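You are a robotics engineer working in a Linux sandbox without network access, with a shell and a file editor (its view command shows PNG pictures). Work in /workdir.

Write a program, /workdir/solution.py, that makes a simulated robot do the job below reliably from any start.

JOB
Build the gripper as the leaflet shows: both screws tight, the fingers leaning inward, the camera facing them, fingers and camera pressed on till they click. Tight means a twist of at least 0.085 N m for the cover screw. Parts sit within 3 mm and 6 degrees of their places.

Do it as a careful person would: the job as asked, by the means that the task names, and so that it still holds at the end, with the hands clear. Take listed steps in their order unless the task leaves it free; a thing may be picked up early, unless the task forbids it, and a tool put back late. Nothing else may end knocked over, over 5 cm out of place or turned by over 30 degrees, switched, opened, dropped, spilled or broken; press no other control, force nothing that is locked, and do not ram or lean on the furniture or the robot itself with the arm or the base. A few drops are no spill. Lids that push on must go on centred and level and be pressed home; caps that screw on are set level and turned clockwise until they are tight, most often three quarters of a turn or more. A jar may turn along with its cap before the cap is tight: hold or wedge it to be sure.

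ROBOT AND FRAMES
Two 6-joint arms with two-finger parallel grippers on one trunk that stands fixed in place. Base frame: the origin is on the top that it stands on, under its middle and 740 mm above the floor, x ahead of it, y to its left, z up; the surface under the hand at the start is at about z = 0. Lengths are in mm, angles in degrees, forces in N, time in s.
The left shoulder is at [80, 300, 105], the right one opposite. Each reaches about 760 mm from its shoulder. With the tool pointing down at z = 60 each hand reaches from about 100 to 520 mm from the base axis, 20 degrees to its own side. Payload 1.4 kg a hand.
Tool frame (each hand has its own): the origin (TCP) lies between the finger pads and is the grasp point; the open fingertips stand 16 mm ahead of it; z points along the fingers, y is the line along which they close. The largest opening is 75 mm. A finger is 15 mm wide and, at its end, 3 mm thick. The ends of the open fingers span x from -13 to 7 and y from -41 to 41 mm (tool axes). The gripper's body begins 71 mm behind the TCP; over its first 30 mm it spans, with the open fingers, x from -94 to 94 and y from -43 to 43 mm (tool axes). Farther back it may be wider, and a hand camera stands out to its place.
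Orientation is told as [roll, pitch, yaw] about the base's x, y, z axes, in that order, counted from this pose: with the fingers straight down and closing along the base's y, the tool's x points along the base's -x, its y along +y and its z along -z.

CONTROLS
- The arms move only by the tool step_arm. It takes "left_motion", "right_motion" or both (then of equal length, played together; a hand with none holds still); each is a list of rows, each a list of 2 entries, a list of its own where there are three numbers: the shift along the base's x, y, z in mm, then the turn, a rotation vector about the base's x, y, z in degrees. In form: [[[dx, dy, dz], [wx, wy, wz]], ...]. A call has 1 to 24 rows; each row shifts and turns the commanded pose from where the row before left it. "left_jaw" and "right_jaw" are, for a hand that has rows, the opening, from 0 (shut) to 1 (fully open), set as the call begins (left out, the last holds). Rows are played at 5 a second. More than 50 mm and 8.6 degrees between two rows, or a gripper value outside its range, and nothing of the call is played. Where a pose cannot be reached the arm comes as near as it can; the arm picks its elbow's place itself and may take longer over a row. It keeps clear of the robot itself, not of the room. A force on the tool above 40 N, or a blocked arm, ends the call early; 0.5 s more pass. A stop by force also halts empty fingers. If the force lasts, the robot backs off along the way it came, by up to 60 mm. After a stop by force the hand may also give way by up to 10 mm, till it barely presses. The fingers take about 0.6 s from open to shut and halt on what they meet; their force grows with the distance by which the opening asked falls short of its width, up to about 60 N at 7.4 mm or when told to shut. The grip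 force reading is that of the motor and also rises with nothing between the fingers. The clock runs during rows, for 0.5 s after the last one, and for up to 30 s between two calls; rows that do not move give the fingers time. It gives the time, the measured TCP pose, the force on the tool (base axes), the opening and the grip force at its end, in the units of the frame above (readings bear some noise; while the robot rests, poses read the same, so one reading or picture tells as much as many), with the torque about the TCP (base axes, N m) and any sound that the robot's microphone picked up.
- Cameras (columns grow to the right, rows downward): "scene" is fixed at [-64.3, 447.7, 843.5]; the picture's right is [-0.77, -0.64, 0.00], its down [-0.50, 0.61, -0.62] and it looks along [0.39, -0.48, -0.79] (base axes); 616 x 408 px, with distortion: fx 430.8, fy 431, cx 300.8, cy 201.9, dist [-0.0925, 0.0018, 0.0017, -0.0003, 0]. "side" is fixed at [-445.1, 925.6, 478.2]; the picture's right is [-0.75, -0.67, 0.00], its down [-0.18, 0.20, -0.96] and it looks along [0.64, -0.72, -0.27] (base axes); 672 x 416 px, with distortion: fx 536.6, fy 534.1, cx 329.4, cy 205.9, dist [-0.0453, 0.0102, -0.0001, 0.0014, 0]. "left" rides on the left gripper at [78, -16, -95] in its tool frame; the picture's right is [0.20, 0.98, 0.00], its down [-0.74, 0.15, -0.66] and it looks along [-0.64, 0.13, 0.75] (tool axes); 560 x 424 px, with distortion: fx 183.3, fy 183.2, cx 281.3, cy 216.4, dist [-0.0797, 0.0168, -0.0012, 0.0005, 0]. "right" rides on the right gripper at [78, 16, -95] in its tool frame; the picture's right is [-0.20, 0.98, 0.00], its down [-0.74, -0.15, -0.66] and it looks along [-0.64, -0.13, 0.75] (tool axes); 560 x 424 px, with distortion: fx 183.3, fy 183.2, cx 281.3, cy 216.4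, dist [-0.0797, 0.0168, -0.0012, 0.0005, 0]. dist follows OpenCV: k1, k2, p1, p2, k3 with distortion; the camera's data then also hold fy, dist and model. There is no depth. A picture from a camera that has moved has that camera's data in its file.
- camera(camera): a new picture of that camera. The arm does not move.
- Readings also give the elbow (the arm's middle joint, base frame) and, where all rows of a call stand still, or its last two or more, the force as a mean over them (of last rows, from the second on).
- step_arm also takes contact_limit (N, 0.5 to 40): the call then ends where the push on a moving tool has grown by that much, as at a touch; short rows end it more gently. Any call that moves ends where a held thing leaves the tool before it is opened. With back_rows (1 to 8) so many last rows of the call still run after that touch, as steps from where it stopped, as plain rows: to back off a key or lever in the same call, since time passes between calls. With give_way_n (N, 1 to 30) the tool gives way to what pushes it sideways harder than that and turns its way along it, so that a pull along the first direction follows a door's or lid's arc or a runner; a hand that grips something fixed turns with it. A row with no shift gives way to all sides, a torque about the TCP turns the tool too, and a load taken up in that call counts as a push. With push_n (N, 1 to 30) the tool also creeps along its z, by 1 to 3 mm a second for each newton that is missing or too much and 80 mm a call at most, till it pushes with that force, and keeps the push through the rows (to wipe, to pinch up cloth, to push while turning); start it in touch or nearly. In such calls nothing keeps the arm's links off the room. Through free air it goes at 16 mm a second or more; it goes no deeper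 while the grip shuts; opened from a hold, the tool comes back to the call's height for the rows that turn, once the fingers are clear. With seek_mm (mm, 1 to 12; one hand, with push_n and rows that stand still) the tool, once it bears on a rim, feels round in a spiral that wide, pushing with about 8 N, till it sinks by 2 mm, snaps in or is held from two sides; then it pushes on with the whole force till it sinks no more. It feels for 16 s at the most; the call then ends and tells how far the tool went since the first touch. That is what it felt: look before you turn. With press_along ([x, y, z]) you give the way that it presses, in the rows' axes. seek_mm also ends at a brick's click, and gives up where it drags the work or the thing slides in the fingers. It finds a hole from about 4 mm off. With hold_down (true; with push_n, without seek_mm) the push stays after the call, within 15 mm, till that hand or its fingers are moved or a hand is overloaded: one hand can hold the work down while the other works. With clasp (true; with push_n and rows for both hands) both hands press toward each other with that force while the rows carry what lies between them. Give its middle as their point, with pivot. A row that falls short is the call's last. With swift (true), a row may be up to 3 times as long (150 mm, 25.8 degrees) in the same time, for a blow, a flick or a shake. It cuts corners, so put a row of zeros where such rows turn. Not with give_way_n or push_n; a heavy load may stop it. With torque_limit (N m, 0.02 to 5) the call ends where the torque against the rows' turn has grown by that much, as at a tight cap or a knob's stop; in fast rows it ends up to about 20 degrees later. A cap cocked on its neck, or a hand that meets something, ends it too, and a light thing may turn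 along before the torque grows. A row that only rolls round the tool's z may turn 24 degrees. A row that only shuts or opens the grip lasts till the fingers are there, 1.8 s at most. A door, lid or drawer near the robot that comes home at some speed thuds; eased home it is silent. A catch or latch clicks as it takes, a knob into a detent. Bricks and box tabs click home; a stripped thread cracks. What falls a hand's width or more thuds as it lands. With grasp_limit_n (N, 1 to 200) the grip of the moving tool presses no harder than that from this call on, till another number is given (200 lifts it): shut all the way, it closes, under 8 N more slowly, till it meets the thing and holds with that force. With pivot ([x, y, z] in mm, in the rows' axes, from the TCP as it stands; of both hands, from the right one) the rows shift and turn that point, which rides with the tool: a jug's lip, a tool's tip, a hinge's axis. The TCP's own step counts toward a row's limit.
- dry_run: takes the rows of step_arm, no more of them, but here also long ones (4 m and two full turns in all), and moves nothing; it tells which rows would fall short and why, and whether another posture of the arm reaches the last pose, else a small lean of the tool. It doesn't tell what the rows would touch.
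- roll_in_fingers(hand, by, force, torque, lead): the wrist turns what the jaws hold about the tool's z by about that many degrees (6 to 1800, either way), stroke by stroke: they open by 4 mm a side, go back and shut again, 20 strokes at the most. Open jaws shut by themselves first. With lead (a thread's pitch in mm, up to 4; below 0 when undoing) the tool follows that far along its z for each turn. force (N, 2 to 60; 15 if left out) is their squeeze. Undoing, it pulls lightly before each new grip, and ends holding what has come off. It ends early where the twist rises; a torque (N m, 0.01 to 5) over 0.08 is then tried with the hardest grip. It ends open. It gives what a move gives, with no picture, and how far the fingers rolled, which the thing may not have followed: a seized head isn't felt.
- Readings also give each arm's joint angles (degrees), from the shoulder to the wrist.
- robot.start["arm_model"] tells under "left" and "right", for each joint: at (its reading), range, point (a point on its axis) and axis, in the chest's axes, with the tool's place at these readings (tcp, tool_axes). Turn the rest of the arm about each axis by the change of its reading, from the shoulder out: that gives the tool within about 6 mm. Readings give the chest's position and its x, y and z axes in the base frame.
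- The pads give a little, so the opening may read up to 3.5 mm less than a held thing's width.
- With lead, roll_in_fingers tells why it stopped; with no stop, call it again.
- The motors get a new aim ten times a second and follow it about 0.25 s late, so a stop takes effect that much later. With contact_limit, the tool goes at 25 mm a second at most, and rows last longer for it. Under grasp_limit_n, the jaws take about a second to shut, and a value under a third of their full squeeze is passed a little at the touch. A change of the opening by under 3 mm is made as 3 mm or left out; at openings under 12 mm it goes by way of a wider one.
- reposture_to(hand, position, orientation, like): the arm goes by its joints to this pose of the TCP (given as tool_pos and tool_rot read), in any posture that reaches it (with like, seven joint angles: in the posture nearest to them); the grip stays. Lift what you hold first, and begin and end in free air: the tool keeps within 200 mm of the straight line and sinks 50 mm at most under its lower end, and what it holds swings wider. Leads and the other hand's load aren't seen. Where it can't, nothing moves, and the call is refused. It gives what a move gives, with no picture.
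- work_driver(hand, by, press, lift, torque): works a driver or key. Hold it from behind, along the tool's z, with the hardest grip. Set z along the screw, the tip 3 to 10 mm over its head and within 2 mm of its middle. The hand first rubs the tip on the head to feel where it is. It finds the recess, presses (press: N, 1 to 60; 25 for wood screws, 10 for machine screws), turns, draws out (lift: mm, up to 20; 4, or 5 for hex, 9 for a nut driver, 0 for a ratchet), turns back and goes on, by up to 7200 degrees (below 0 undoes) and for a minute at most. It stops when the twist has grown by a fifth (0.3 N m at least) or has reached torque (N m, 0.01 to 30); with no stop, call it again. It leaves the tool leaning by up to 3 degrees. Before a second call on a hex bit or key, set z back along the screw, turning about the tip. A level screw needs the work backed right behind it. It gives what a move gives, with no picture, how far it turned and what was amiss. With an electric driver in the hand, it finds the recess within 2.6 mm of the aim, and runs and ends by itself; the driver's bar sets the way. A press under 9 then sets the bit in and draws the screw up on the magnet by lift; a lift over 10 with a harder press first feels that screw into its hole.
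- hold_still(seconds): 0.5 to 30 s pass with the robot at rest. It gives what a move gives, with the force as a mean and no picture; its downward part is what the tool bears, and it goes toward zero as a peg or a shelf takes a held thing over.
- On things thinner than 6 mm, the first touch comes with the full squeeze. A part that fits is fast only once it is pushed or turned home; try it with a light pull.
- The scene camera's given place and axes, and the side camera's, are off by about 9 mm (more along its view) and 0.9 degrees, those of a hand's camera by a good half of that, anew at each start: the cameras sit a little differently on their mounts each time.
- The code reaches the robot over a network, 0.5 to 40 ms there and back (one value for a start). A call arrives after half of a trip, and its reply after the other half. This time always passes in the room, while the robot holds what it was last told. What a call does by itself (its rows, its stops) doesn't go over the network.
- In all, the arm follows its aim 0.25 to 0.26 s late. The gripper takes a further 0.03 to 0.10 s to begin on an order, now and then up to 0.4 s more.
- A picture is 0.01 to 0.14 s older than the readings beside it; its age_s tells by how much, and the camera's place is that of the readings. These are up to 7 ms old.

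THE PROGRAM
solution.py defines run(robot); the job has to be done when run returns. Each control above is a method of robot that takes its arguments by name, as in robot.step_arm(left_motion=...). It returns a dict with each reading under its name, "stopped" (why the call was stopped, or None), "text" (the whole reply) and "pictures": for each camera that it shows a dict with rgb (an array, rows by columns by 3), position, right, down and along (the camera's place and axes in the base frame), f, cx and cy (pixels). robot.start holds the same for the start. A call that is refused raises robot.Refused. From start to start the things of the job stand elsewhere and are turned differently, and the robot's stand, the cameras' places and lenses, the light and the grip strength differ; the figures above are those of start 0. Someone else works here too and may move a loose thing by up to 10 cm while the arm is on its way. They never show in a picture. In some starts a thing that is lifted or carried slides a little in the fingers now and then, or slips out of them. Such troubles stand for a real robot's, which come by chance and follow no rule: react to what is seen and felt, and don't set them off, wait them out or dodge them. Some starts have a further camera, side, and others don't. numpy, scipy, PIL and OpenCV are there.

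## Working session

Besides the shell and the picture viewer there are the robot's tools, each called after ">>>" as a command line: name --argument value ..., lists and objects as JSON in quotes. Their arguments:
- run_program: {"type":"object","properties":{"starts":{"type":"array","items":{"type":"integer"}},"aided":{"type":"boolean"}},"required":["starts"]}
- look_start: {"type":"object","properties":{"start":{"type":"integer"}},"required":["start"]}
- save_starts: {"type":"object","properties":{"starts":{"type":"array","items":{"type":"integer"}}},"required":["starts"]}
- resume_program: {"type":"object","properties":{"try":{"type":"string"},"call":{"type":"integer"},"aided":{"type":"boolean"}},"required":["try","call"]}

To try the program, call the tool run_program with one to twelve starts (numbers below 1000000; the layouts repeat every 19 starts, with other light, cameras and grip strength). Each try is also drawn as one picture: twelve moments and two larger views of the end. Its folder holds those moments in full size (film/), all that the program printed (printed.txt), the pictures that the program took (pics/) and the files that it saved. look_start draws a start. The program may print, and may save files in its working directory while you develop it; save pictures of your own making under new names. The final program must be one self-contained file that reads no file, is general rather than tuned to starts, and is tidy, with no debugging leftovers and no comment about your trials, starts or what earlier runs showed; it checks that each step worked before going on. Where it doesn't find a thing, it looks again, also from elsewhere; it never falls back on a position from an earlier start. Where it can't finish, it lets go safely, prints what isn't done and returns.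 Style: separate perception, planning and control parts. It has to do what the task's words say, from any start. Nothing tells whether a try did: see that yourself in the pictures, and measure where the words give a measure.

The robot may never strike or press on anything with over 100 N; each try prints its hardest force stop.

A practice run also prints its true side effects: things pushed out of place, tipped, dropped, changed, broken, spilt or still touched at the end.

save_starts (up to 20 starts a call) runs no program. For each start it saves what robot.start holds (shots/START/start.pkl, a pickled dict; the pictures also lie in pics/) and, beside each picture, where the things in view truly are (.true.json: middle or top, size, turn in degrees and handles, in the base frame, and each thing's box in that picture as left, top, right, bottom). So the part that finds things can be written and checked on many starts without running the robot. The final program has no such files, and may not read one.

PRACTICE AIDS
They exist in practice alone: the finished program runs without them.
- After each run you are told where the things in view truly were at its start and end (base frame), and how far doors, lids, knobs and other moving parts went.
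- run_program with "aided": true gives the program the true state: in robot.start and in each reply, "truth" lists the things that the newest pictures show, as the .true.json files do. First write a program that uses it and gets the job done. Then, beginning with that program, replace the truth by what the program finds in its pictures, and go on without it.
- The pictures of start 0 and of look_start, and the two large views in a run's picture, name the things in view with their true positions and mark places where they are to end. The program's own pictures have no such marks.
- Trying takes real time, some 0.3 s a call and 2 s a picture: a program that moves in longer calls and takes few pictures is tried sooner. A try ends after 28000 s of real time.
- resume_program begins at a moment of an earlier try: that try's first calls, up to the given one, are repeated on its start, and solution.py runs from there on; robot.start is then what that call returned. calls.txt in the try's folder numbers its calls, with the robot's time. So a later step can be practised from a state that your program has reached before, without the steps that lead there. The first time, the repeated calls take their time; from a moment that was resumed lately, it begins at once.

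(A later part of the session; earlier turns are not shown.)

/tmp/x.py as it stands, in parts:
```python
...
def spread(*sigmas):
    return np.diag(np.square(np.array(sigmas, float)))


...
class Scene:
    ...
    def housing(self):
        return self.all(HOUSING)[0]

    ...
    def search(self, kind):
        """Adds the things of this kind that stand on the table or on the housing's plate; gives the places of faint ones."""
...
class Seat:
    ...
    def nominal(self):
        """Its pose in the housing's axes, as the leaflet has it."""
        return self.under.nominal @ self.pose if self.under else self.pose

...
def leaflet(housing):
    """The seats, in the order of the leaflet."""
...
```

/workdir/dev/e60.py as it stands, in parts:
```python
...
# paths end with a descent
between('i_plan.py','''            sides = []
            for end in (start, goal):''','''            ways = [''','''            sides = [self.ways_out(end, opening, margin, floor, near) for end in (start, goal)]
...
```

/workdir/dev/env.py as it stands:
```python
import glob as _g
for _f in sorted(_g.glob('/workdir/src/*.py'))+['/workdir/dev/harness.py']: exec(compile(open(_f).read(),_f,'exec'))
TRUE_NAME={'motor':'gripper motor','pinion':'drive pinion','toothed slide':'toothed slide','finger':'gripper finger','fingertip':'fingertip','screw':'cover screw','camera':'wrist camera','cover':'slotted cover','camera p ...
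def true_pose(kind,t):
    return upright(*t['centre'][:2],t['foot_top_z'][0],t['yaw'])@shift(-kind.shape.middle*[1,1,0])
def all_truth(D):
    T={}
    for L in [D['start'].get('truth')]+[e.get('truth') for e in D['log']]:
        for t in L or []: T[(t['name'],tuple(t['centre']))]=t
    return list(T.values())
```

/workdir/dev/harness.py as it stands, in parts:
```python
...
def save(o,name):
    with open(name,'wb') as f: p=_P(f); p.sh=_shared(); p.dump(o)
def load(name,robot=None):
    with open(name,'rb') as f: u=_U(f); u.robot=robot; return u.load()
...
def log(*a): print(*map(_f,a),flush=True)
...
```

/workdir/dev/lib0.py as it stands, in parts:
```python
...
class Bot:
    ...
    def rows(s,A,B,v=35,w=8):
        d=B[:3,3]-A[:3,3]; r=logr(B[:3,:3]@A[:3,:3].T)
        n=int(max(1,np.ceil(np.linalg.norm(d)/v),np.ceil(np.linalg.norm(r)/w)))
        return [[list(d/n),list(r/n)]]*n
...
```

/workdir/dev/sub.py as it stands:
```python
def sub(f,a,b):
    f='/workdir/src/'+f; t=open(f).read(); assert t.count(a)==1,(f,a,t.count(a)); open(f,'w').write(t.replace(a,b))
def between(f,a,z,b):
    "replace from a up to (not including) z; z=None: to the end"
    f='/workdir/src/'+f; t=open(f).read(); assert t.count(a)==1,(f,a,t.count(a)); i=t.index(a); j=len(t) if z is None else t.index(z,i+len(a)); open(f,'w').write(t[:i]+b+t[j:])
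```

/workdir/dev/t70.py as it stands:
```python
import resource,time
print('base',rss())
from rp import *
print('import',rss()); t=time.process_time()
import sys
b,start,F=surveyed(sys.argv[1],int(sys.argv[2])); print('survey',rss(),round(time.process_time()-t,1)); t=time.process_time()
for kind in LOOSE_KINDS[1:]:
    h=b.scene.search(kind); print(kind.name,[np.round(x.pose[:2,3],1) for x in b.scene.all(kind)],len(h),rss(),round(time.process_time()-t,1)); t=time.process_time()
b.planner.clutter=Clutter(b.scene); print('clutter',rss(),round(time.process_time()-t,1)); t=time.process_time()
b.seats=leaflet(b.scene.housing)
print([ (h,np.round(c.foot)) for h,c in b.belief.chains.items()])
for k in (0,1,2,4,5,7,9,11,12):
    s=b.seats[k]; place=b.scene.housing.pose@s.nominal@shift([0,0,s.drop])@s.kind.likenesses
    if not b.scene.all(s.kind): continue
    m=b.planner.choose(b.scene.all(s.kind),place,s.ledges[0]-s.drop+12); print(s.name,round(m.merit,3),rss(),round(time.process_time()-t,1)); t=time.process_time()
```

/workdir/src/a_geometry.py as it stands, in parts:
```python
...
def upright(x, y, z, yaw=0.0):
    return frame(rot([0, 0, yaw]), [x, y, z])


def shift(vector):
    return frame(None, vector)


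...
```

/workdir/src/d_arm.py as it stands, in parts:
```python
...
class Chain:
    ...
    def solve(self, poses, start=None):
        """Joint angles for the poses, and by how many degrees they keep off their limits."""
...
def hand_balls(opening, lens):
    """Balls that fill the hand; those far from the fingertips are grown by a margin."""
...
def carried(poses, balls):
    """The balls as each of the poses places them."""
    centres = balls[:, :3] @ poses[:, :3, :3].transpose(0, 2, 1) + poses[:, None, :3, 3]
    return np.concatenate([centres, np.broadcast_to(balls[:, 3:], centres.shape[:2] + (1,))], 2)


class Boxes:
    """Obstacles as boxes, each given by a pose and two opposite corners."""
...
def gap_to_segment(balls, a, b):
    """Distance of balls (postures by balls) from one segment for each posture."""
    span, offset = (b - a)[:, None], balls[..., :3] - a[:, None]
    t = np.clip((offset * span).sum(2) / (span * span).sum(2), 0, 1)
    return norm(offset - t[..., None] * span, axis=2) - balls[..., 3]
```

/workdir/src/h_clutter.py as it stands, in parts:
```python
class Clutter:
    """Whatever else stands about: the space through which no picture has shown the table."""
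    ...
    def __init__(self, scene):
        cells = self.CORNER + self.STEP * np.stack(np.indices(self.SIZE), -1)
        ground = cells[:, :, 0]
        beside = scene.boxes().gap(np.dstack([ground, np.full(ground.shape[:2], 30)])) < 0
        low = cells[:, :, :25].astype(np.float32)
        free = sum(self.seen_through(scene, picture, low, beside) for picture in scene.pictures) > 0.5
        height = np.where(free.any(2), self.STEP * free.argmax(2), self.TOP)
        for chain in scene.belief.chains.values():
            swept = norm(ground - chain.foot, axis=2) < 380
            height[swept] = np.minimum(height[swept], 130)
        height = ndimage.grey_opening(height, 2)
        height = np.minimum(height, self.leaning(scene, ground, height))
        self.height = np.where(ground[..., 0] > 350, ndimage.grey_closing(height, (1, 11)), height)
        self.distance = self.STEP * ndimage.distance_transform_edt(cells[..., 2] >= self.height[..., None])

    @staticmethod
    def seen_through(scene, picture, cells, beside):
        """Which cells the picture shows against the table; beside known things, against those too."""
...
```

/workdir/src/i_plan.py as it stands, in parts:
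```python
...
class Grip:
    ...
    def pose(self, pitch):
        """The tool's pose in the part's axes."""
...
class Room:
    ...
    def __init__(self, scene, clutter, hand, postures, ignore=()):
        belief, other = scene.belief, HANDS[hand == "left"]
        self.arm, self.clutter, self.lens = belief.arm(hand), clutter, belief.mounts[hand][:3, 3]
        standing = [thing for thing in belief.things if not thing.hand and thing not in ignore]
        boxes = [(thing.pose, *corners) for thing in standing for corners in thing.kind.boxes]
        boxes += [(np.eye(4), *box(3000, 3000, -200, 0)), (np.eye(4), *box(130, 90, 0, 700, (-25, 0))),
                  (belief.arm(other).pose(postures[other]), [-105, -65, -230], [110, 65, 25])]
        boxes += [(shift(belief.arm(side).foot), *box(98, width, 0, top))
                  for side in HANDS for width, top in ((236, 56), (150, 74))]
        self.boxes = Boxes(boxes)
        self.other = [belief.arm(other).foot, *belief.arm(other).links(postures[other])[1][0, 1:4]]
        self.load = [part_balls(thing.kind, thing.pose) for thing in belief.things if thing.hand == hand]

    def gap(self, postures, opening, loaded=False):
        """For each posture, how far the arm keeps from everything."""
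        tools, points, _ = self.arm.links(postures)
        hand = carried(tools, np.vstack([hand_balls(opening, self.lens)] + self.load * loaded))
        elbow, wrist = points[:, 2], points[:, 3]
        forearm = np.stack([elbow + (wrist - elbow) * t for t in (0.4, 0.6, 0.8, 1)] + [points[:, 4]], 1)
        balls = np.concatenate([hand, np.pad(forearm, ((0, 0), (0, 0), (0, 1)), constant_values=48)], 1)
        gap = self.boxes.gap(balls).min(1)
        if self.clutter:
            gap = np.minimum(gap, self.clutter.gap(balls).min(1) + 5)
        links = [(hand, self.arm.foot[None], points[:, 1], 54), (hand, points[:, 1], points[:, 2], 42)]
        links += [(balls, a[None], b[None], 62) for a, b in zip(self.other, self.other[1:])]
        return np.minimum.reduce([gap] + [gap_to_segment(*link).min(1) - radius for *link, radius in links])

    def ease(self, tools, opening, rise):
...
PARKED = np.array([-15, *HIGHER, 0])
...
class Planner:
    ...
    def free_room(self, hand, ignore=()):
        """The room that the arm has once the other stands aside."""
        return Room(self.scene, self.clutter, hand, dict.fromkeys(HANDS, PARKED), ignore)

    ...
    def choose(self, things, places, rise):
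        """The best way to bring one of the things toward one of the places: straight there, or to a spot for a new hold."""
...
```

```bash
cd /workdir/dev; cat > t72.py <<'E'
from env import *
out,B=load('/workdir/runs/056_start222/dry2.pkl'); foot=B.chains['left'].foot
nj=2*len(JAW_BALLS); rows=[]
for hand,T,q,k,t,info in out:
    if k<=0 or (k<len(T) and 'body' not in t): continue
    hb=hand_balls(36,B.mounts[hand][:3,3]); balls=carried(T,hb)
    rows.append((hand,balls,k,info,T))
print(len(rows),sum(k<len(b) for _,b,k,_,_ in rows),len(hb),nj, JAW_BALLS[:6])
save(rows,'/tmp/rows.pkl')
old=Boxes([(shift(foot),*box(98,w,0,t)) for w,t in ((236,56),(150,74))])
true=Boxes([(shift(foot),*box(72,200,0,47))])
L=[]
for hand,balls,k,info,T in rows:
    if k<len(balls):
        G=true.gap(balls[k-1]); j=G.argmin(); L.append((G[j],old.gap(balls[k-1]).min(),hand,hb[j].round(),(balls[k-1,j,:3]-foot).round(),np.round(info),(T[k-1,:3,3]-foot).round()))
for l in sorted(L,key=lambda l:l[0])[::3]: log(*l)
E
python t72.py
```

```text
284 234 135 110 [[ 5.32  1.5  14.    1.5 ]
 [ 2.16  1.5  14.    1.5 ]
 [-1.    1.5  14.    1.5 ]
 [-4.16  1.5  14.    1.5 ]
 [ 5.11  1.76 11.    1.76]
 [ 1.2   1.76 11.    1.76]]
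-12.73 -19.83 right [5.00 20.00 11.00 2.00] [23.00 -86.00 11.00] [336.00 -42.00 2.00] [25.00 -109.00 16.00]
-9.98 -16.45 left [5.00 -20.00 14.00 2.00] [28.00 91.00 9.00] [338.00 -42.00 2.00] [47.00 104.00 16.00]
-7.06 -21.48 right [5.00 20.00 14.00 2.00] [25.00 -94.00 17.00] [335.00 -42.00 10.00] [29.00 -118.00 24.00]
-3.81 -16.67 left [-31.00 27.00 -32.00 9.00] [37.00 100.00 52.00] [132.00 -10.00 10.00] [81.00 92.00 26.00]
-3.61 -17.58 left [2.00 -24.00 -21.00 6.00] [38.00 102.00 38.00] [16.00 -4.00 2.00] [32.00 125.00 17.00]
-3.43 -19.89 left [-14.00 -30.00 -44.00 12.00] [39.00 -108.00 48.00] [241.00 -42.00 10.00] [84.00 -88.00 24.00]
-3.01 -13.82 left [5.00 20.00 14.00 2.00] [34.00 -97.00 6.00] [6.00 -20.00 2.00] [46.00 -116.00 17.00]
-2.61 -17.92 left [-14.00 -30.00 -44.00 12.00] [42.00 99.00 53.00] [311.00 -35.00 10.00] [42.00 146.00 25.00]
-2.35 -13.58 left [5.00 -20.00 14.00 2.00] [35.00 92.00 5.00] [5.00 -10.00 2.00] [41.00 112.00 18.00]
-2.19 -19.58 left [4.00 -22.00 -12.00 4.00] [36.00 102.00 38.00] [25.00 -20.00 10.00] [26.00 122.00 26.00]
-1.55 -14.51 left [5.00 -20.00 11.00 2.00] [35.00 100.00 11.00] [317.00 -42.00 2.00] [56.00 107.00 16.00]
-1.30 -12.41 left [5.00 -20.00 14.00 2.00] [36.00 86.00 6.00] [340.00 -20.00 2.00] [52.00 101.00 17.00]
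-0.70 -16.88 left [1.00 27.00 -32.00 9.00] [38.00 108.00 48.00] [107.00 -20.00 2.00] [67.00 106.00 17.00]
-0.39 -19.01 left [-20.00 32.00 -58.00 14.00] [44.00 -111.00 46.00] [25.00 -42.00 2.00] [9.00 -162.00 16.00]
0.01 -18.77 left [-54.00 32.00 -58.00 14.00] [-45.00 112.00 43.00] [195.00 -28.00 2.00] [19.00 162.00 17.00]
0.02 -19.81 left [-20.00 -32.00 -58.00 14.00] [43.00 -112.00 46.00] [243.00 -42.00 2.00] [96.00 -79.00 16.00]
0.24 -14.67 left [5.00 20.00 14.00 2.00] [-4.00 102.00 6.00] [101.00 -20.00 2.00] [13.00 115.00 17.00]
0.43 -17.02 left [-20.00 32.00 -58.00 14.00] [46.00 110.00 46.00] [100.00 -42.00 2.00] [86.00 63.00 16.00]
0.66 -10.08 left [-33.00 24.00 -21.00 7.00] [41.00 101.00 53.00] [143.00 10.00 10.00] [78.00 103.00 26.00]
1.19 -12.83 left [-20.00 32.00 -58.00 14.00] [50.00 104.00 46.00] [90.00 -42.00 2.00] [83.00 51.00 16.00]
1.31 -12.73 left [-33.00 -24.00 -21.00 7.00] [43.00 -104.00 48.00] [222.00 2.00 10.00] [83.00 -101.00 26.00]
1.61 -15.51 left [1.00 -27.00 -32.00 9.00] [29.00 110.00 49.00] [29.00 -10.00 2.00] [11.00 131.00 18.00]
2.22 -15.51 left [-1.00 30.00 -44.00 11.00] [-36.00 113.00 52.00] [162.00 -35.00 2.00] [-2.00 133.00 17.00]
2.55 -14.45 right [-20.00 27.00 -32.00 9.00] [44.00 -104.00 54.00] [86.00 45.00 2.00] [71.00 -98.00 17.00]
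2.66 -14.73 left [-41.00 27.00 -32.00 9.00] [40.00 -111.00 51.00] [17.00 2.00 2.00] [10.00 -148.00 17.00]
2.78 -15.49 left [-31.00 -27.00 -32.00 9.00] [43.00 -110.00 47.00] [216.00 -42.00 30.00] [94.00 -106.00 44.00]
2.98 -15.48 left [-37.00 32.00 -58.00 14.00] [36.00 -117.00 51.00] [9.00 -28.00 2.00] [-18.00 -157.00 17.00]
3.17 -10.54 left [-14.00 -21.00 2.00 3.00] [41.00 -103.00 47.00] [252.00 10.00 30.00] [65.00 -96.00 46.00]
3.36 -12.21 left [1.00 -27.00 -32.00 9.00] [44.00 -101.00 56.00] [248.00 -20.00 10.00] [73.00 -102.00 26.00]
3.89 -12.00 left [5.00 20.00 14.00 2.00] [8.00 105.00 6.00] [101.00 -20.00 2.00] [25.00 119.00 17.00]
4.13 -16.45 left [-26.00 -30.00 -44.00 12.00] [-44.00 -113.00 50.00] [168.00 -20.00 2.00] [-12.00 -151.00 17.00]
4.59 -14.87 left [-31.00 27.00 -32.00 9.00] [47.00 98.00 56.00] [94.00 -4.00 10.00] [76.00 67.00 26.00]
4.82 -13.20 left [-1.00 30.00 -44.00 11.00] [33.00 -116.00 48.00] [342.00 -42.00 2.00] [-5.00 -136.00 16.00]
5.26 -11.89 left [5.00 20.00 14.00 2.00] [-23.00 -107.00 9.00] [323.00 -42.00 2.00] [-24.00 -130.00 16.00]
5.37 -13.83 left [-1.00 -30.00 -44.00 11.00] [32.00 -116.00 53.00] [215.00 38.00 2.00] [28.00 -155.00 18.00]
5.68 -13.32 left [-1.00 30.00 -44.00 11.00] [-34.00 115.00 56.00] [170.00 -42.00 10.00] [1.00 139.00 24.00]
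5.96 -9.96 right [-33.00 -24.00 -21.00 7.00] [27.00 -111.00 53.00] [98.00 30.00 2.00] [5.00 -132.00 18.00]
6.15 -6.68 left [5.00 20.00 14.00 2.00] [44.00 -89.00 4.00] [360.00 -4.00 2.00] [50.00 -109.00 17.00]
6.35 -10.45 left [-1.00 -30.00 -44.00 11.00] [30.00 115.00 57.00] [31.00 30.00 2.00] [33.00 151.00 18.00]
6.55 -11.62 left [1.00 -27.00 -32.00 9.00] [32.00 -115.00 49.00] [195.00 2.00 2.00] [37.00 -142.00 17.00]
7.02 -10.98 right [5.00 20.00 14.00 2.00] [23.00 -109.00 37.00] [342.00 -35.00 30.00] [29.00 -131.00 45.00]
7.48 -6.32 left [-20.00 32.00 -58.00 14.00] [56.00 99.00 53.00] [84.00 -35.00 2.00] [83.00 46.00 17.00]
7.58 -5.92 left [-26.00 -22.00 -12.00 5.00] [40.00 -95.00 59.00] [198.00 2.00 30.00] [71.00 -109.00 46.00]
7.66 -10.36 left [1.00 27.00 -32.00 9.00] [19.00 116.00 48.00] [147.00 -20.00 2.00] [42.00 134.00 17.00]
7.79 -9.96 right [-33.00 24.00 -21.00 7.00] [35.00 -113.00 53.00] [26.00 30.00 2.00] [30.00 -143.00 18.00]
7.90 -6.63 left [1.00 -27.00 -32.00 9.00] [52.00 84.00 49.00] [326.00 -10.00 2.00] [64.00 109.00 18.00]
8.02 -7.49 left [-1.00 30.00 -44.00 11.00] [55.00 65.00 52.00] [76.00 -35.00 2.00] [78.00 33.00 17.00]
8.26 -7.54 left [-14.00 30.00 -44.00 12.00] [52.00 97.00 58.00] [85.00 -10.00 2.00] [80.00 74.00 18.00]
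8.48 -7.33 left [1.00 27.00 -32.00 9.00] [50.00 -88.00 57.00] [33.00 20.00 10.00] [75.00 -105.00 27.00]
8.71 -12.16 left [-31.00 27.00 -32.00 9.00] [36.00 -118.00 50.00] [12.00 2.00 2.00] [13.00 -150.00 17.00]
8.87 -9.13 right [-4.00 20.00 14.00 2.00] [15.00 -110.00 10.00] [117.00 45.00 2.00] [38.00 -113.00 17.00]
9.14 -9.11 left [-1.00 21.00 -4.00 3.00] [27.00 -112.00 49.00] [356.00 -20.00 30.00] [24.00 -133.00 46.00]
9.31 -8.71 right [-1.00 30.00 -44.00 11.00] [28.00 -121.00 48.00] [338.00 -42.00 2.00] [-12.00 -137.00 16.00]
9.55 -8.98 left [1.00 27.00 -32.00 9.00] [20.00 118.00 48.00] [158.00 -20.00 2.00] [40.00 139.00 17.00]
9.92 -10.17 left [-26.00 30.00 -44.00 12.00] [30.00 -121.00 50.00] [358.00 -20.00 2.00] [-11.00 -150.00 17.00]
10.04 -8.63 right [-37.00 -32.00 -58.00 14.00] [-23.00 -124.00 51.00] [186.00 -28.00 2.00] [40.00 -149.00 17.00]
10.35 -7.01 left [1.00 27.00 -32.00 9.00] [-9.00 116.00 58.00] [180.00 2.00 10.00] [-10.00 143.00 26.00]
10.43 -6.37 left [-41.00 -27.00 -32.00 9.00] [-31.00 -116.00 59.00] [170.00 2.00 10.00] [4.00 -149.00 26.00]
10.55 -8.15 right [-10.00 -27.00 -32.00 9.00] [37.00 -119.00 52.00] [161.00 52.00 10.00] [10.00 -138.00 25.00]
10.77 -6.95 left [5.00 20.00 14.00 2.00] [11.00 112.00 5.00] [117.00 -10.00 2.00] [24.00 128.00 18.00]
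10.83 -9.23 left [-20.00 27.00 -32.00 9.00] [37.00 -119.00 50.00] [9.00 2.00 2.00] [22.00 -149.00 17.00]
10.87 -7.53 left [-19.00 -21.00 -4.00 4.00] [28.00 -114.00 50.00] [173.00 2.00 30.00] [45.00 -137.00 46.00]
11.40 -7.14 left [-1.00 30.00 -44.00 11.00] [-4.00 122.00 52.00] [156.00 -35.00 2.00] [32.00 139.00 17.00]
11.75 -7.21 right [-33.00 24.00 -21.00 7.00] [9.00 -118.00 53.00] [41.00 30.00 2.00] [11.00 -148.00 18.00]
12.00 -6.94 right [-26.00 22.00 -12.00 5.00] [8.00 -116.00 53.00] [25.00 45.00 10.00] [8.00 -140.00 26.00]
12.22 -7.66 right [-52.00 -30.00 -44.00 12.00] [-27.00 -124.00 51.00] [195.00 -35.00 30.00] [46.00 -135.00 45.00]
12.52 -6.46 right [-26.00 -22.00 -12.00 5.00] [-22.00 -117.00 50.00] [164.00 30.00 10.00] [-12.00 -143.00 27.00]
12.72 -5.57 left [1.00 27.00 -32.00 9.00] [4.00 121.00 49.00] [139.00 -10.00 2.00] [26.00 139.00 18.00]
13.00 -6.80 right [-33.00 -24.00 -21.00 7.00] [9.00 -118.00 55.00] [156.00 45.00 2.00] [7.00 -144.00 17.00]
13.05 -5.28 left [1.00 27.00 -32.00 9.00] [16.00 -122.00 49.00] [304.00 2.00 2.00] [-5.00 -138.00 17.00]
13.20 -5.59 left [-1.00 -30.00 -44.00 11.00] [-16.00 -120.00 62.00] [205.00 10.00 2.00] [-9.00 -150.00 18.00]
13.59 -6.51 left [1.00 -27.00 -32.00 9.00] [-19.00 -120.00 57.00] [210.00 20.00 10.00] [-16.00 -149.00 27.00]
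13.71 -6.27 left [1.00 -27.00 -32.00 9.00] [-16.00 -120.00 58.00] [198.00 10.00 10.00] [-14.00 -147.00 26.00]
13.75 -5.45 left [-1.00 -30.00 -44.00 11.00] [2.00 -121.00 61.00] [181.00 2.00 2.00] [3.00 -151.00 17.00]
14.16 -5.11 left [-1.00 30.00 -44.00 11.00] [13.00 -121.00 62.00] [319.00 10.00 2.00] [-2.00 -148.00 18.00]
15.20 -4.81 left [-1.00 30.00 -44.00 11.00] [1.00 -123.00 60.00] [344.00 20.00 2.00] [6.00 -156.00 18.00]
15.38 -4.56 left [-33.00 -24.00 -21.00 7.00] [1.00 -119.00 58.00] [169.00 20.00 10.00] [20.00 -148.00 27.00]
16.56 -3.54 left [-1.00 30.00 -44.00 11.00] [-3.00 -125.00 60.00] [307.00 20.00 2.00] [-18.00 -154.00 18.00]
```

```bash
cd /workdir/dev; cat > t73.py <<'E'
from env import *
from scipy.optimize import least_squares
out,B=load('/workdir/runs/056_start222/dry2.pkl'); foot=B.chains['left'].foot
rows=load('/tmp/rows.pkl')
M=np.array([(b[k-1]+b[k])/2 for h,b,k,i,T in rows if k<len(b)]); M[...,:3]-=foot
OK=np.array([b[k-1] for h,b,k,i,T in rows if k>=len(b)]); OK[...,:3]-=foot
hb=hand_balls(36,B.mounts['left'][:3,3]); up=np.clip(15-hb[:,2],0,80)
def rbox(M,p):
    hx,hy,z0,z1,r,g=p
    d=np.stack([np.abs(M[...,0])-hx,np.abs(M[...,1])-hy,np.maximum(z0-M[...,2],M[...,2]-z1)],-1)
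    return (norm(np.maximum(d,0),axis=-1)+np.minimum(d.max(-1),0)-r-M[...,3]-g*up).min(-1)
def rep(name,f,p0):
    r=least_squares(lambda p:np.r_[f(M,p),np.minimum(f(OK,p),0)],p0,loss='soft_l1',f_scale=2); e=f(M,r.x)
    log(name,r.x,'pct',np.percentile(e,[0,2,10,50,90,98,100]),'ok',np.percentile(f(OK,r.x),[0,5,20])); return r.x
rep('rbox',rbox,[20,80,20,40,20,.05]); rep('rbox',rbox,[2,70,25,35,40,.05])
rep('capsule',lambda M,p:rbox(M,[0,p[0],p[1],p[1],p[2],p[3]]),[70,30,45,.05])
rep('capsule nogrow',lambda M,p:rbox(M,[0,p[0],p[1],p[1],p[2],0]),[70,30,45])
rep('rbox nogrow',lambda M,p:rbox(M,[*p,0]),[10,70,20,40,35])
rep('box',lambda M,p:rbox(M,[p[0],p[1],0,p[2],0,p[3]]),[36,100,47,.1])
E
python t73.py
```

```text
rbox [1.96 69.51 47.25 40.47 42.85 -0.03] pct [-9.31 -3.96 -2.35 0.04 2.53 4.32 18.87] ok [-2.89 -0.83 3.24]
rbox [1.96 69.51 47.25 40.47 42.85 -0.03] pct [-9.31 -3.96 -2.35 0.04 2.53 4.32 18.87] ok [-2.89 -0.83 3.24]
capsule [67.82 42.91 43.98 -0.02] pct [-9.24 -4.34 -2.90 0.08 2.70 4.10 18.47] ok [-3.44 -1.21 3.16]
capsule nogrow [67.87 41.98 43.03] pct [-9.48 -4.32 -2.87 0.03 2.69 4.12 18.68] ok [-3.50 -0.96 3.34]
rbox nogrow [1.81 69.48 46.12 39.36 41.90] pct [-9.56 -4.13 -2.42 0.01 2.49 4.12 18.93] ok [-2.93 -0.67 3.52]
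box [31.04 106.04 60.63 -0.04] pct [-12.58 -8.29 -6.04 0.11 5.53 11.37 23.01] ok [-9.02 -2.10 3.94]
```

```bash
cd /workdir/dev; cat > m2.py <<'E'
from sub import *
sub('i_plan.py','''        boxes += [(shift(belief.arm(side).foot), *box(98, width, 0, top))
                  for side in HANDS for width, top in ((236, 56), (150, 74))]
        self.boxes = Boxes(boxes)
''','''        self.boxes = Boxes(boxes)
        self.feet = [belief.arm(side).foot + [[0, -68, 42], [0, 68, 42]] for side in HANDS]
''')
sub('i_plan.py','''        links += [(balls, a[None], b[None], 62) for a, b in zip(self.other, self.other[1:])]
''','''        links += [(balls, a[None], b[None], 62) for a, b in zip(self.other, self.other[1:])]
        links += [(balls, a[None], b[None], 47) for a, b in self.feet]
''')
sub('h_clutter.py','''        cells = self.CORNER + self.STEP * np.stack(np.indices(self.SIZE), -1)
        ground = cells[:, :, 0]
''','''        cells = (self.CORNER + self.STEP * np.stack(np.indices((*self.SIZE[:2], 25)), -1)).astype(np.float32)
        ground = cells[:, :, 0]
''')
sub('h_clutter.py','''        low = cells[:, :, :25].astype(np.float32)
        free = sum(self.seen_through(scene, picture, low, beside) for''','''        free = sum(self.seen_through(scene, picture, cells, beside) for''')
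sub('h_clutter.py','''        self.distance = self.STEP * ndimage.distance_transform_edt(cells[..., 2] >= self.height[..., None])
''','''        above = self.STEP * np.arange(self.SIZE[2]) >= self.height[..., None]
        self.distance = ndimage.distance_transform_edt(above, self.STEP).astype(np.float32)
''')
E
python m2.py; cat > t74.py <<'E'
from env import *
out=load('/workdir/runs/036_start4/dry.pkl'); B=load('/workdir/runs/036_start4/B.pkl'); import re
foot=B.chains['right'].foot; hb=hand_balls(75,B.mounts['right'][:3,3]); E=[]
for t,q,g,U,_,T in out:
    m=re.search(r'\(row (\d+)',t)
    if m and 'body' in t and int(m.group(1))>2:
        k=int(m.group(1))-2; balls=carried(T[k:k+1],hb)
        c=gap_to_segment(balls,(foot+[0,-68,42])[None],(foot+[0,68,42])[None]).min()-47
        E.append(min(c,g[k]-54,U[k]-42))
print('old data: gap at first refused',len(E),np.percentile(E,[0,10,50,90,97,100]))
b=load('/tmp/b222.pkl'); S=b.scene; b.planner.clutter=Clutter(S); b.seats=leaflet(S.housing); s=b.seats[1]
place=S.housing.pose@s.nominal@s.kind.likenesses
for xy in ((102,244),(103.5,243),(95,230),(110,260),(120,300),(105,350),(80,190),(100,-240),(90,-210)):
    t=b.belief.add(PINION,upright(*xy,0,-41),spread(1,1,1,1,1,1)); t0=time.time()
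    m=b.planner.choose([t],place,22)
    if m.thing:
        h=m.hold; goal=shift([0,0,30])@t.pose@h.pose; q=b.belief.arm(h.hand).solve(goal)[0][0]
        path=b.planner.free_room(h.hand).path(PARKED,q,h.grip.opening)
        log(xy,m.merit,h.hand,h.grip,(t.pose@h.pose)[:3,2],m.spot is not None,'path',path is not None,time.time()-t0)
    else: print(xy,'none',time.time()-t0)
    b.belief.things.remove(t)
E
python t74.py; python t70.py 053_start222 222 | grep "survey\|clutter\|camera \|first screw"
```

```text
old data: gap at first refused 98 [-25.03 -17.97 -10.62  -5.49  -3.35  -2.2 ]
(102, 244) none 0.7151000499725342
(103.5, 243) none 0.7154881954193115
(95, 230) none 0.7129688262939453
(110, 260) none 0.7071399688720703
(120, 300) none 0.6951475143432617
(105, 350) none 0.6883406639099121
(80, 190) none 0.7411849498748779
(100, -240) none 0.7101073265075684
(90, -210) none 0.7022445201873779
survey (248, 252) 7.7
camera [array([ 227.8, -179.4])] 1 (247, 253) 1.0
clutter (271, 296) 1.6
first screw 0.975 (264, 296) 8.0
camera post 0.675 (264, 296) 0.5
camera 0.9 (264, 296) 0.4
```

```bash
cd /workdir/dev; cat > t75.py <<'E'
from env import *
b=load('/tmp/b222.pkl'); S=b.scene; C=Clutter(S)
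for hand in HANDS:
    f=b.belief.chains[hand].foot; i,j=((f-C.CORNER)/10).round().astype(int)[:2]
    for r in range(i-8,i+14): print('%4d'%((r-i)*10),' '.join('%2d'%(h/10) if h else ' .' for h in C.height[r,j-18:j+19]))
E
python t75.py
```

```text
 -80  .  .  .  .  .  .  .  .  .  .  .  .  .  .  .  .  .  .  .  .  .  .  .  .  .  .  .  . 13 13 13  .  .  .  .  .  .
 -70  .  .  .  .  .  .  .  .  .  .  .  .  .  .  .  .  .  .  .  .  .  .  .  .  .  .  .  . 13 13  .  .  .  .  .  .  .
 -60  .  .  .  .  .  .  .  .  .  .  .  .  .  .  .  .  .  .  .  .  .  .  .  .  .  .  .  .  .  .  .  .  .  .  .  .  .
 -50  .  .  .  .  .  .  .  .  .  .  .  .  .  .  .  .  .  .  .  .  .  .  .  .  .  .  .  .  .  .  .  .  .  .  .  .  .
 -40  .  .  .  .  .  .  .  .  .  .  .  .  .  .  .  1  2  2  2  2  .  .  .  .  .  .  .  .  .  .  .  .  .  .  .  .  .
 -30  .  .  .  .  .  .  .  .  1  2  2  2  2  2  2  2  3  4 13 13 13  2  2  1  .  .  .  .  .  .  .  .  .  .  .  .  .
 -20  .  .  .  .  .  .  .  .  1  2  2  2  2  3  3  5 13 13 13 13 13  3  3  3  2  2  2  2  1  .  .  .  .  .  .  .  .
 -10  .  .  .  .  .  .  .  .  1  2  3  3  3  3  4 13 13 13 13 13 13 13  4  4  4  3  3  2  1  .  .  .  .  .  .  .  .
   0  .  .  .  .  .  .  .  .  1  2  3  4  4  4  5 13 13 13 13 13 13 13  5  5  4  4  3  2  1  .  .  .  .  .  .  .  .
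  10  .  .  .  .  .  .  .  .  1  2  3  4  5  6  6 13 13 13 13 13 13 13  6  5  4  4  2  2  1  .  .  .  .  .  .  .  .
  20  .  .  .  .  .  .  .  .  1  2  3  4  5  6  7 13 13 13 13 13 13  6  6  5  4  4  2  2  1  .  .  .  .  .  .  .  .
  30  .  .  .  .  .  .  .  .  .  2  3  4  5  6  7 13 13 13 13  5  5  4  5  5  3  3  2  2  .  .  .  .  .  .  .  .  .
  40  .  .  .  .  .  .  .  .  .  .  .  .  .  .  .  .  .  .  .  .  .  .  .  .  .  .  .  .  .  .  .  .  .  .  .  .  .
  50  .  .  .  .  .  .  .  .  .  .  .  .  .  .  .  .  .  .  .  .  .  .  .  .  .  .  .  .  .  .  .  .  .  .  .  .  .
  60  .  .  .  .  .  .  .  .  .  .  .  .  .  .  .  .  .  .  .  .  .  .  .  .  .  .  .  .  .  .  .  .  .  .  .  .  .
  70  .  .  .  .  .  .  .  .  .  .  .  .  .  .  .  .  .  .  .  .  .  .  .  .  .  .  .  .  .  .  .  .  .  .  .  .  .
  80  .  .  .  .  .  .  .  .  .  2  2  .  .  .  .  .  .  .  .  .  .  .  .  .  .  .  .  .  .  .  .  .  .  .  .  .  .
  90  .  .  .  .  .  .  .  .  .  2  2  .  .  .  .  .  .  .  .  .  .  .  .  .  .  .  .  .  .  .  .  .  .  .  .  .  .
 100  .  .  .  .  .  .  .  .  .  .  .  .  .  .  .  .  .  .  .  .  .  .  .  .  .  .  .  .  .  .  .  .  .  .  .  .  .
 110  .  .  .  .  .  .  .  .  .  .  .  .  .  .  .  .  .  .  .  .  .  .  .  .  .  .  .  .  .  .  .  .  .  .  .  .  .
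 120  .  .  .  .  .  .  .  .  .  .  .  .  .  .  .  .  .  .  .  .  .  .  .  .  .  .  .  .  .  .  .  .  .  .  .  .  .
 130  .  .  .  .  .  .  .  .  .  .  .  .  .  .  .  .  .  .  .  .  .  .  .  .  .  .  .  .  .  .  .  .  .  .  .  .  .
 -80  .  .  .  .  .  .  .  2 13 13  .  .  .  .  .  .  .  .  .  .  .  .  .  .  .  .  .  .  .  .  .  .  .  .  .  .  .
 -70  .  .  .  .  .  .  .  2 13 13 13  .  .  .  .  .  .  .  .  .  .  .  .  .  .  .  .  .  .  .  .  .  .  .  .  .  .
 -60  .  .  .  .  .  .  .  . 13 13 13  .  .  .  .  .  .  .  .  .  .  .  .  .  .  .  .  .  .  .  .  .  .  .  .  .  .
 -50  .  .  .  .  .  .  .  .  .  .  .  .  .  .  .  .  .  .  .  .  .  .  .  .  .  .  .  .  .  .  .  .  .  .  .  .  .
 -40  .  .  .  .  .  .  .  .  .  .  .  .  .  .  .  .  .  .  .  .  .  .  .  .  .  .  .  .  .  .  .  .  .  .  .  .  .
 -30  .  .  .  .  .  .  .  .  .  .  .  .  .  1  2  2  2 13 13  6  1  2  2  2  2  1  .  .  .  .  .  .  .  .  .  .  .
 -20  .  .  .  .  .  .  .  .  .  1  2  2  2  2  3  3 13 13 13 13  3  3  2  2  2  2  2  2  .  .  .  .  .  .  .  .  .
 -10  .  .  .  .  .  .  .  .  .  1  2  2  3  3  3  4 13 13 13 13 13 13  4  3  3  3  3  2  .  .  .  .  .  .  .  .  .
   0  .  .  .  .  .  .  .  .  .  1  2  2  3  3  4  5 13 13 13 13 13 13 13  4  4  4  3  3  2  .  .  .  .  .  .  .  .
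  10  .  .  .  .  .  .  .  .  .  1  2  2  3  4  4  5 13 13 13 13 13 13 13  4  4  4  4  3  2  .  .  .  .  .  .  .  .
  20  .  .  .  .  .  .  .  .  .  1  2  3  4  4  4  5 13 13 13 13 13 13 13  .  5  5  4  3  .  .  .  .  .  .  .  .  .
  30  .  .  .  .  .  .  .  .  .  1  2  3  4  4  4  5  5  5 13 13 13 13  7  .  5  5  4  2  .  .  .  .  .  .  .  .  .
  40  .  .  .  .  .  .  .  .  .  .  .  .  .  .  .  .  .  .  .  .  .  .  .  .  .  .  .  .  .  .  .  .  .  .  .  .  .
  50  .  .  .  .  .  .  .  .  .  .  .  .  .  .  .  .  .  .  .  .  .  .  .  .  .  .  .  .  .  .  .  .  .  .  .  .  .
  60  .  .  .  .  .  .  .  .  .  .  .  .  .  .  .  .  .  .  .  .  .  .  .  .  .  .  .  .  .  .  .  .  .  .  .  .  .
  70  .  .  .  .  .  .  .  .  .  .  .  .  .  .  .  .  .  .  .  .  .  .  .  .  .  .  .  .  .  .  .  .  .  .  .  .  .
  80  .  .  .  .  .  .  .  .  .  .  .  .  .  .  .  .  .  .  .  .  .  .  .  .  .  .  .  .  .  .  .  .  .  .  .  .  .
  90  .  .  .  .  .  .  .  .  .  .  .  .  .  .  .  .  .  .  .  .  .  .  .  .  .  .  .  .  .  .  .  .  .  .  .  .  .
 100  .  .  .  .  .  .  .  .  .  .  .  .  .  .  .  .  .  .  .  .  .  .  .  .  .  .  .  .  .  .  .  .  .  .  .  .  .
 110  .  .  .  .  .  .  .  .  .  .  .  .  .  .  .  .  .  .  .  .  .  .  .  .  .  .  .  .  .  .  .  .  .  .  .  .  .
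 120  .  .  .  .  .  .  .  .  .  .  .  .  .  .  .  .  .  .  .  .  .  .  .  .  .  .  .  .  .  .  .  .  .  .  .  .  .
 130  .  .  .  .  .  .  .  .  .  .  .  .  .  .  .  .  .  .  .  .  .  .  .  .  .  .  .  .  .  .  .  .  .  .  .  .  .
```

```bash
cd /workdir; wc -l src/*.py; cat src/h_clutter.py; cat dev/t74.py; cat dev/t75.py
```

```text
   117 src/a_geometry.py
   134 src/b_shape.py
   219 src/c_parts.py
   158 src/d_arm.py
   275 src/e_vision.py
   241 src/f_belief.py
   372 src/g_scene.py
    48 src/h_clutter.py
   483 src/i_plan.py
   235 src/j_control.py
   561 src/k_job.py
  2843 total


class Clutter:
    """Whatever else stands about: the space through which no picture has shown the table."""
    STEP, TOP = 10.0, 340.0
    CORNER = np.array([-250.0, -750.0, 0.0])
    SIZE = (110, 151, 50)

    def __init__(self, scene):
        cells = (self.CORNER + self.STEP * np.stack(np.indices((*self.SIZE[:2], 25)), -1)).astype(np.float32)
        ground = cells[:, :, 0]
        beside = scene.boxes().gap(np.dstack([ground, np.full(ground.shape[:2], 30)])) < 0
        free = sum(self.seen_through(scene, picture, cells, beside) for picture in scene.pictures) > 0.5
        height = np.where(free.any(2), self.STEP * free.argmax(2), self.TOP)
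        for chain in scene.belief.chains.values():
            swept = norm(ground - chain.foot, axis=2) < 380
            height[swept] = np.minimum(height[swept], 130)
        height = ndimage.grey_opening(height, 2)
        height = np.minimum(height, self.leaning(scene, ground, height))
        self.height = np.where(ground[..., 0] > 350, ndimage.grey_closing(height, (1, 11)), height)
        above = self.STEP * np.arange(self.SIZE[2]) >= self.height[..., None]
        self.distance = ndimage.distance_transform_edt(above, self.STEP).astype(np.float32)

    @staticmethod
    def seen_through(scene, picture, cells, beside):
        """Which cells the picture shows against the table; beside known things, against those too."""
        known = picture.silhouettes(scene.belief.things, 3)
        masks = np.dstack([picture.colour(WOOD), np.maximum(picture.colour(WOOD), cv2.dilate(known, np.ones((3, 3))))])
        masks = cv2.erode((cv2.blur(masks * picture.clear()[..., None], (3, 3)) > 0.5).astype(np.uint8), np.ones((3, 3)))
        points = apply(picture.view, cells)
        seen = sample(masks, picture.project(points))
        downward = inv(picture.view)[2, 3] - cells[..., 2] > 0.2 * norm(points, axis=-1)
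        return np.where(beside[..., None], seen[..., 1], seen[..., 0]) * picture.shows(points) * downward

    def leaning(self, scene, ground, height):
        """How high the leaflet can be, as it leans away from the robot; what is not pale may be upright."""
        pale = sample(colour_share(scene.pictures, PALE, 10), (ground[..., 1::-1] - TABLE[0, 0, ::-1]) / CELL)
        pale = ndimage.uniform_filter(pale, (3, 7))
        limit = np.full(height.shape, self.TOP)
        for row in range(1, len(limit) - 2):
            foot = (height[row - 1] < 20) & (pale[row + 2] > 0.5) & (ground[row, :, 0] > 350)
            limit[row] = np.where(foot, 2 * self.STEP, np.minimum(limit[row - 1] + 1.9 * self.STEP, self.TOP))
        return ndimage.maximum_filter(limit * (height >= 20), (1, 3))

    def gap(self, balls):
        places = (balls[..., :3].reshape(-1, 3) - self.CORNER) / self.STEP
        distance = ndimage.map_coordinates(self.distance, places.T, order=1, mode="nearest")
        return distance.reshape(balls.shape[:-1]) - balls[..., 3] - self.STEP
from env import *
out=load('/workdir/runs/036_start4/dry.pkl'); B=load('/workdir/runs/036_start4/B.pkl'); import re
foot=B.chains['right'].foot; hb=hand_balls(75,B.mounts['right'][:3,3]); E=[]
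for t,q,g,U,_,T in out:
    m=re.search(r'\(row (\d+)',t)
    if m and 'body' in t and int(m.group(1))>2:
        k=int(m.group(1))-2; balls=carried(T[k:k+1],hb)
        c=gap_to_segment(balls,(foot+[0,-68,42])[None],(foot+[0,68,42])[None]).min()-47
        E.append(min(c,g[k]-54,U[k]-42))
print('old data: gap at first refused',len(E),np.percentile(E,[0,10,50,90,97,100]))
b=load('/tmp/b222.pkl'); S=b.scene; b.planner.clutter=Clutter(S); b.seats=leaflet(S.housing); s=b.seats[1]
place=S.housing.pose@s.nominal@s.kind.likenesses
for xy in ((102,244),(103.5,243),(95,230),(110,260),(120,300),(105,350),(80,190),(100,-240),(90,-210)):
    t=b.belief.add(PINION,upright(*xy,0,-41),spread(1,1,1,1,1,1)); t0=time.time()
    m=b.planner.choose([t],place,22)
    if m.thing:
        h=m.hold; goal=shift([0,0,30])@t.pose@h.pose; q=b.belief.arm(h.hand).solve(goal)[0][0]
        path=b.planner.free_room(h.hand).path(PARKED,q,h.grip.opening)
        log(xy,m.merit,h.hand,h.grip,(t.pose@h.pose)[:3,2],m.spot is not None,'path',path is not None,time.time()-t0)
    else: print(xy,'none',time.time()-t0)
    b.belief.things.remove(t)
from env import *
b=load('/tmp/b222.pkl'); S=b.scene; C=Clutter(S)
for hand in HANDS:
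    f=b.belief.chains[hand].foot; i,j=((f-C.CORNER)/10).round().astype(int)[:2]
    for r in range(i-8,i+14): print('%4d'%((r-i)*10),' '.join('%2d'%(h/10) if h else ' .' for h in C.height[r,j-18:j+19]))
```

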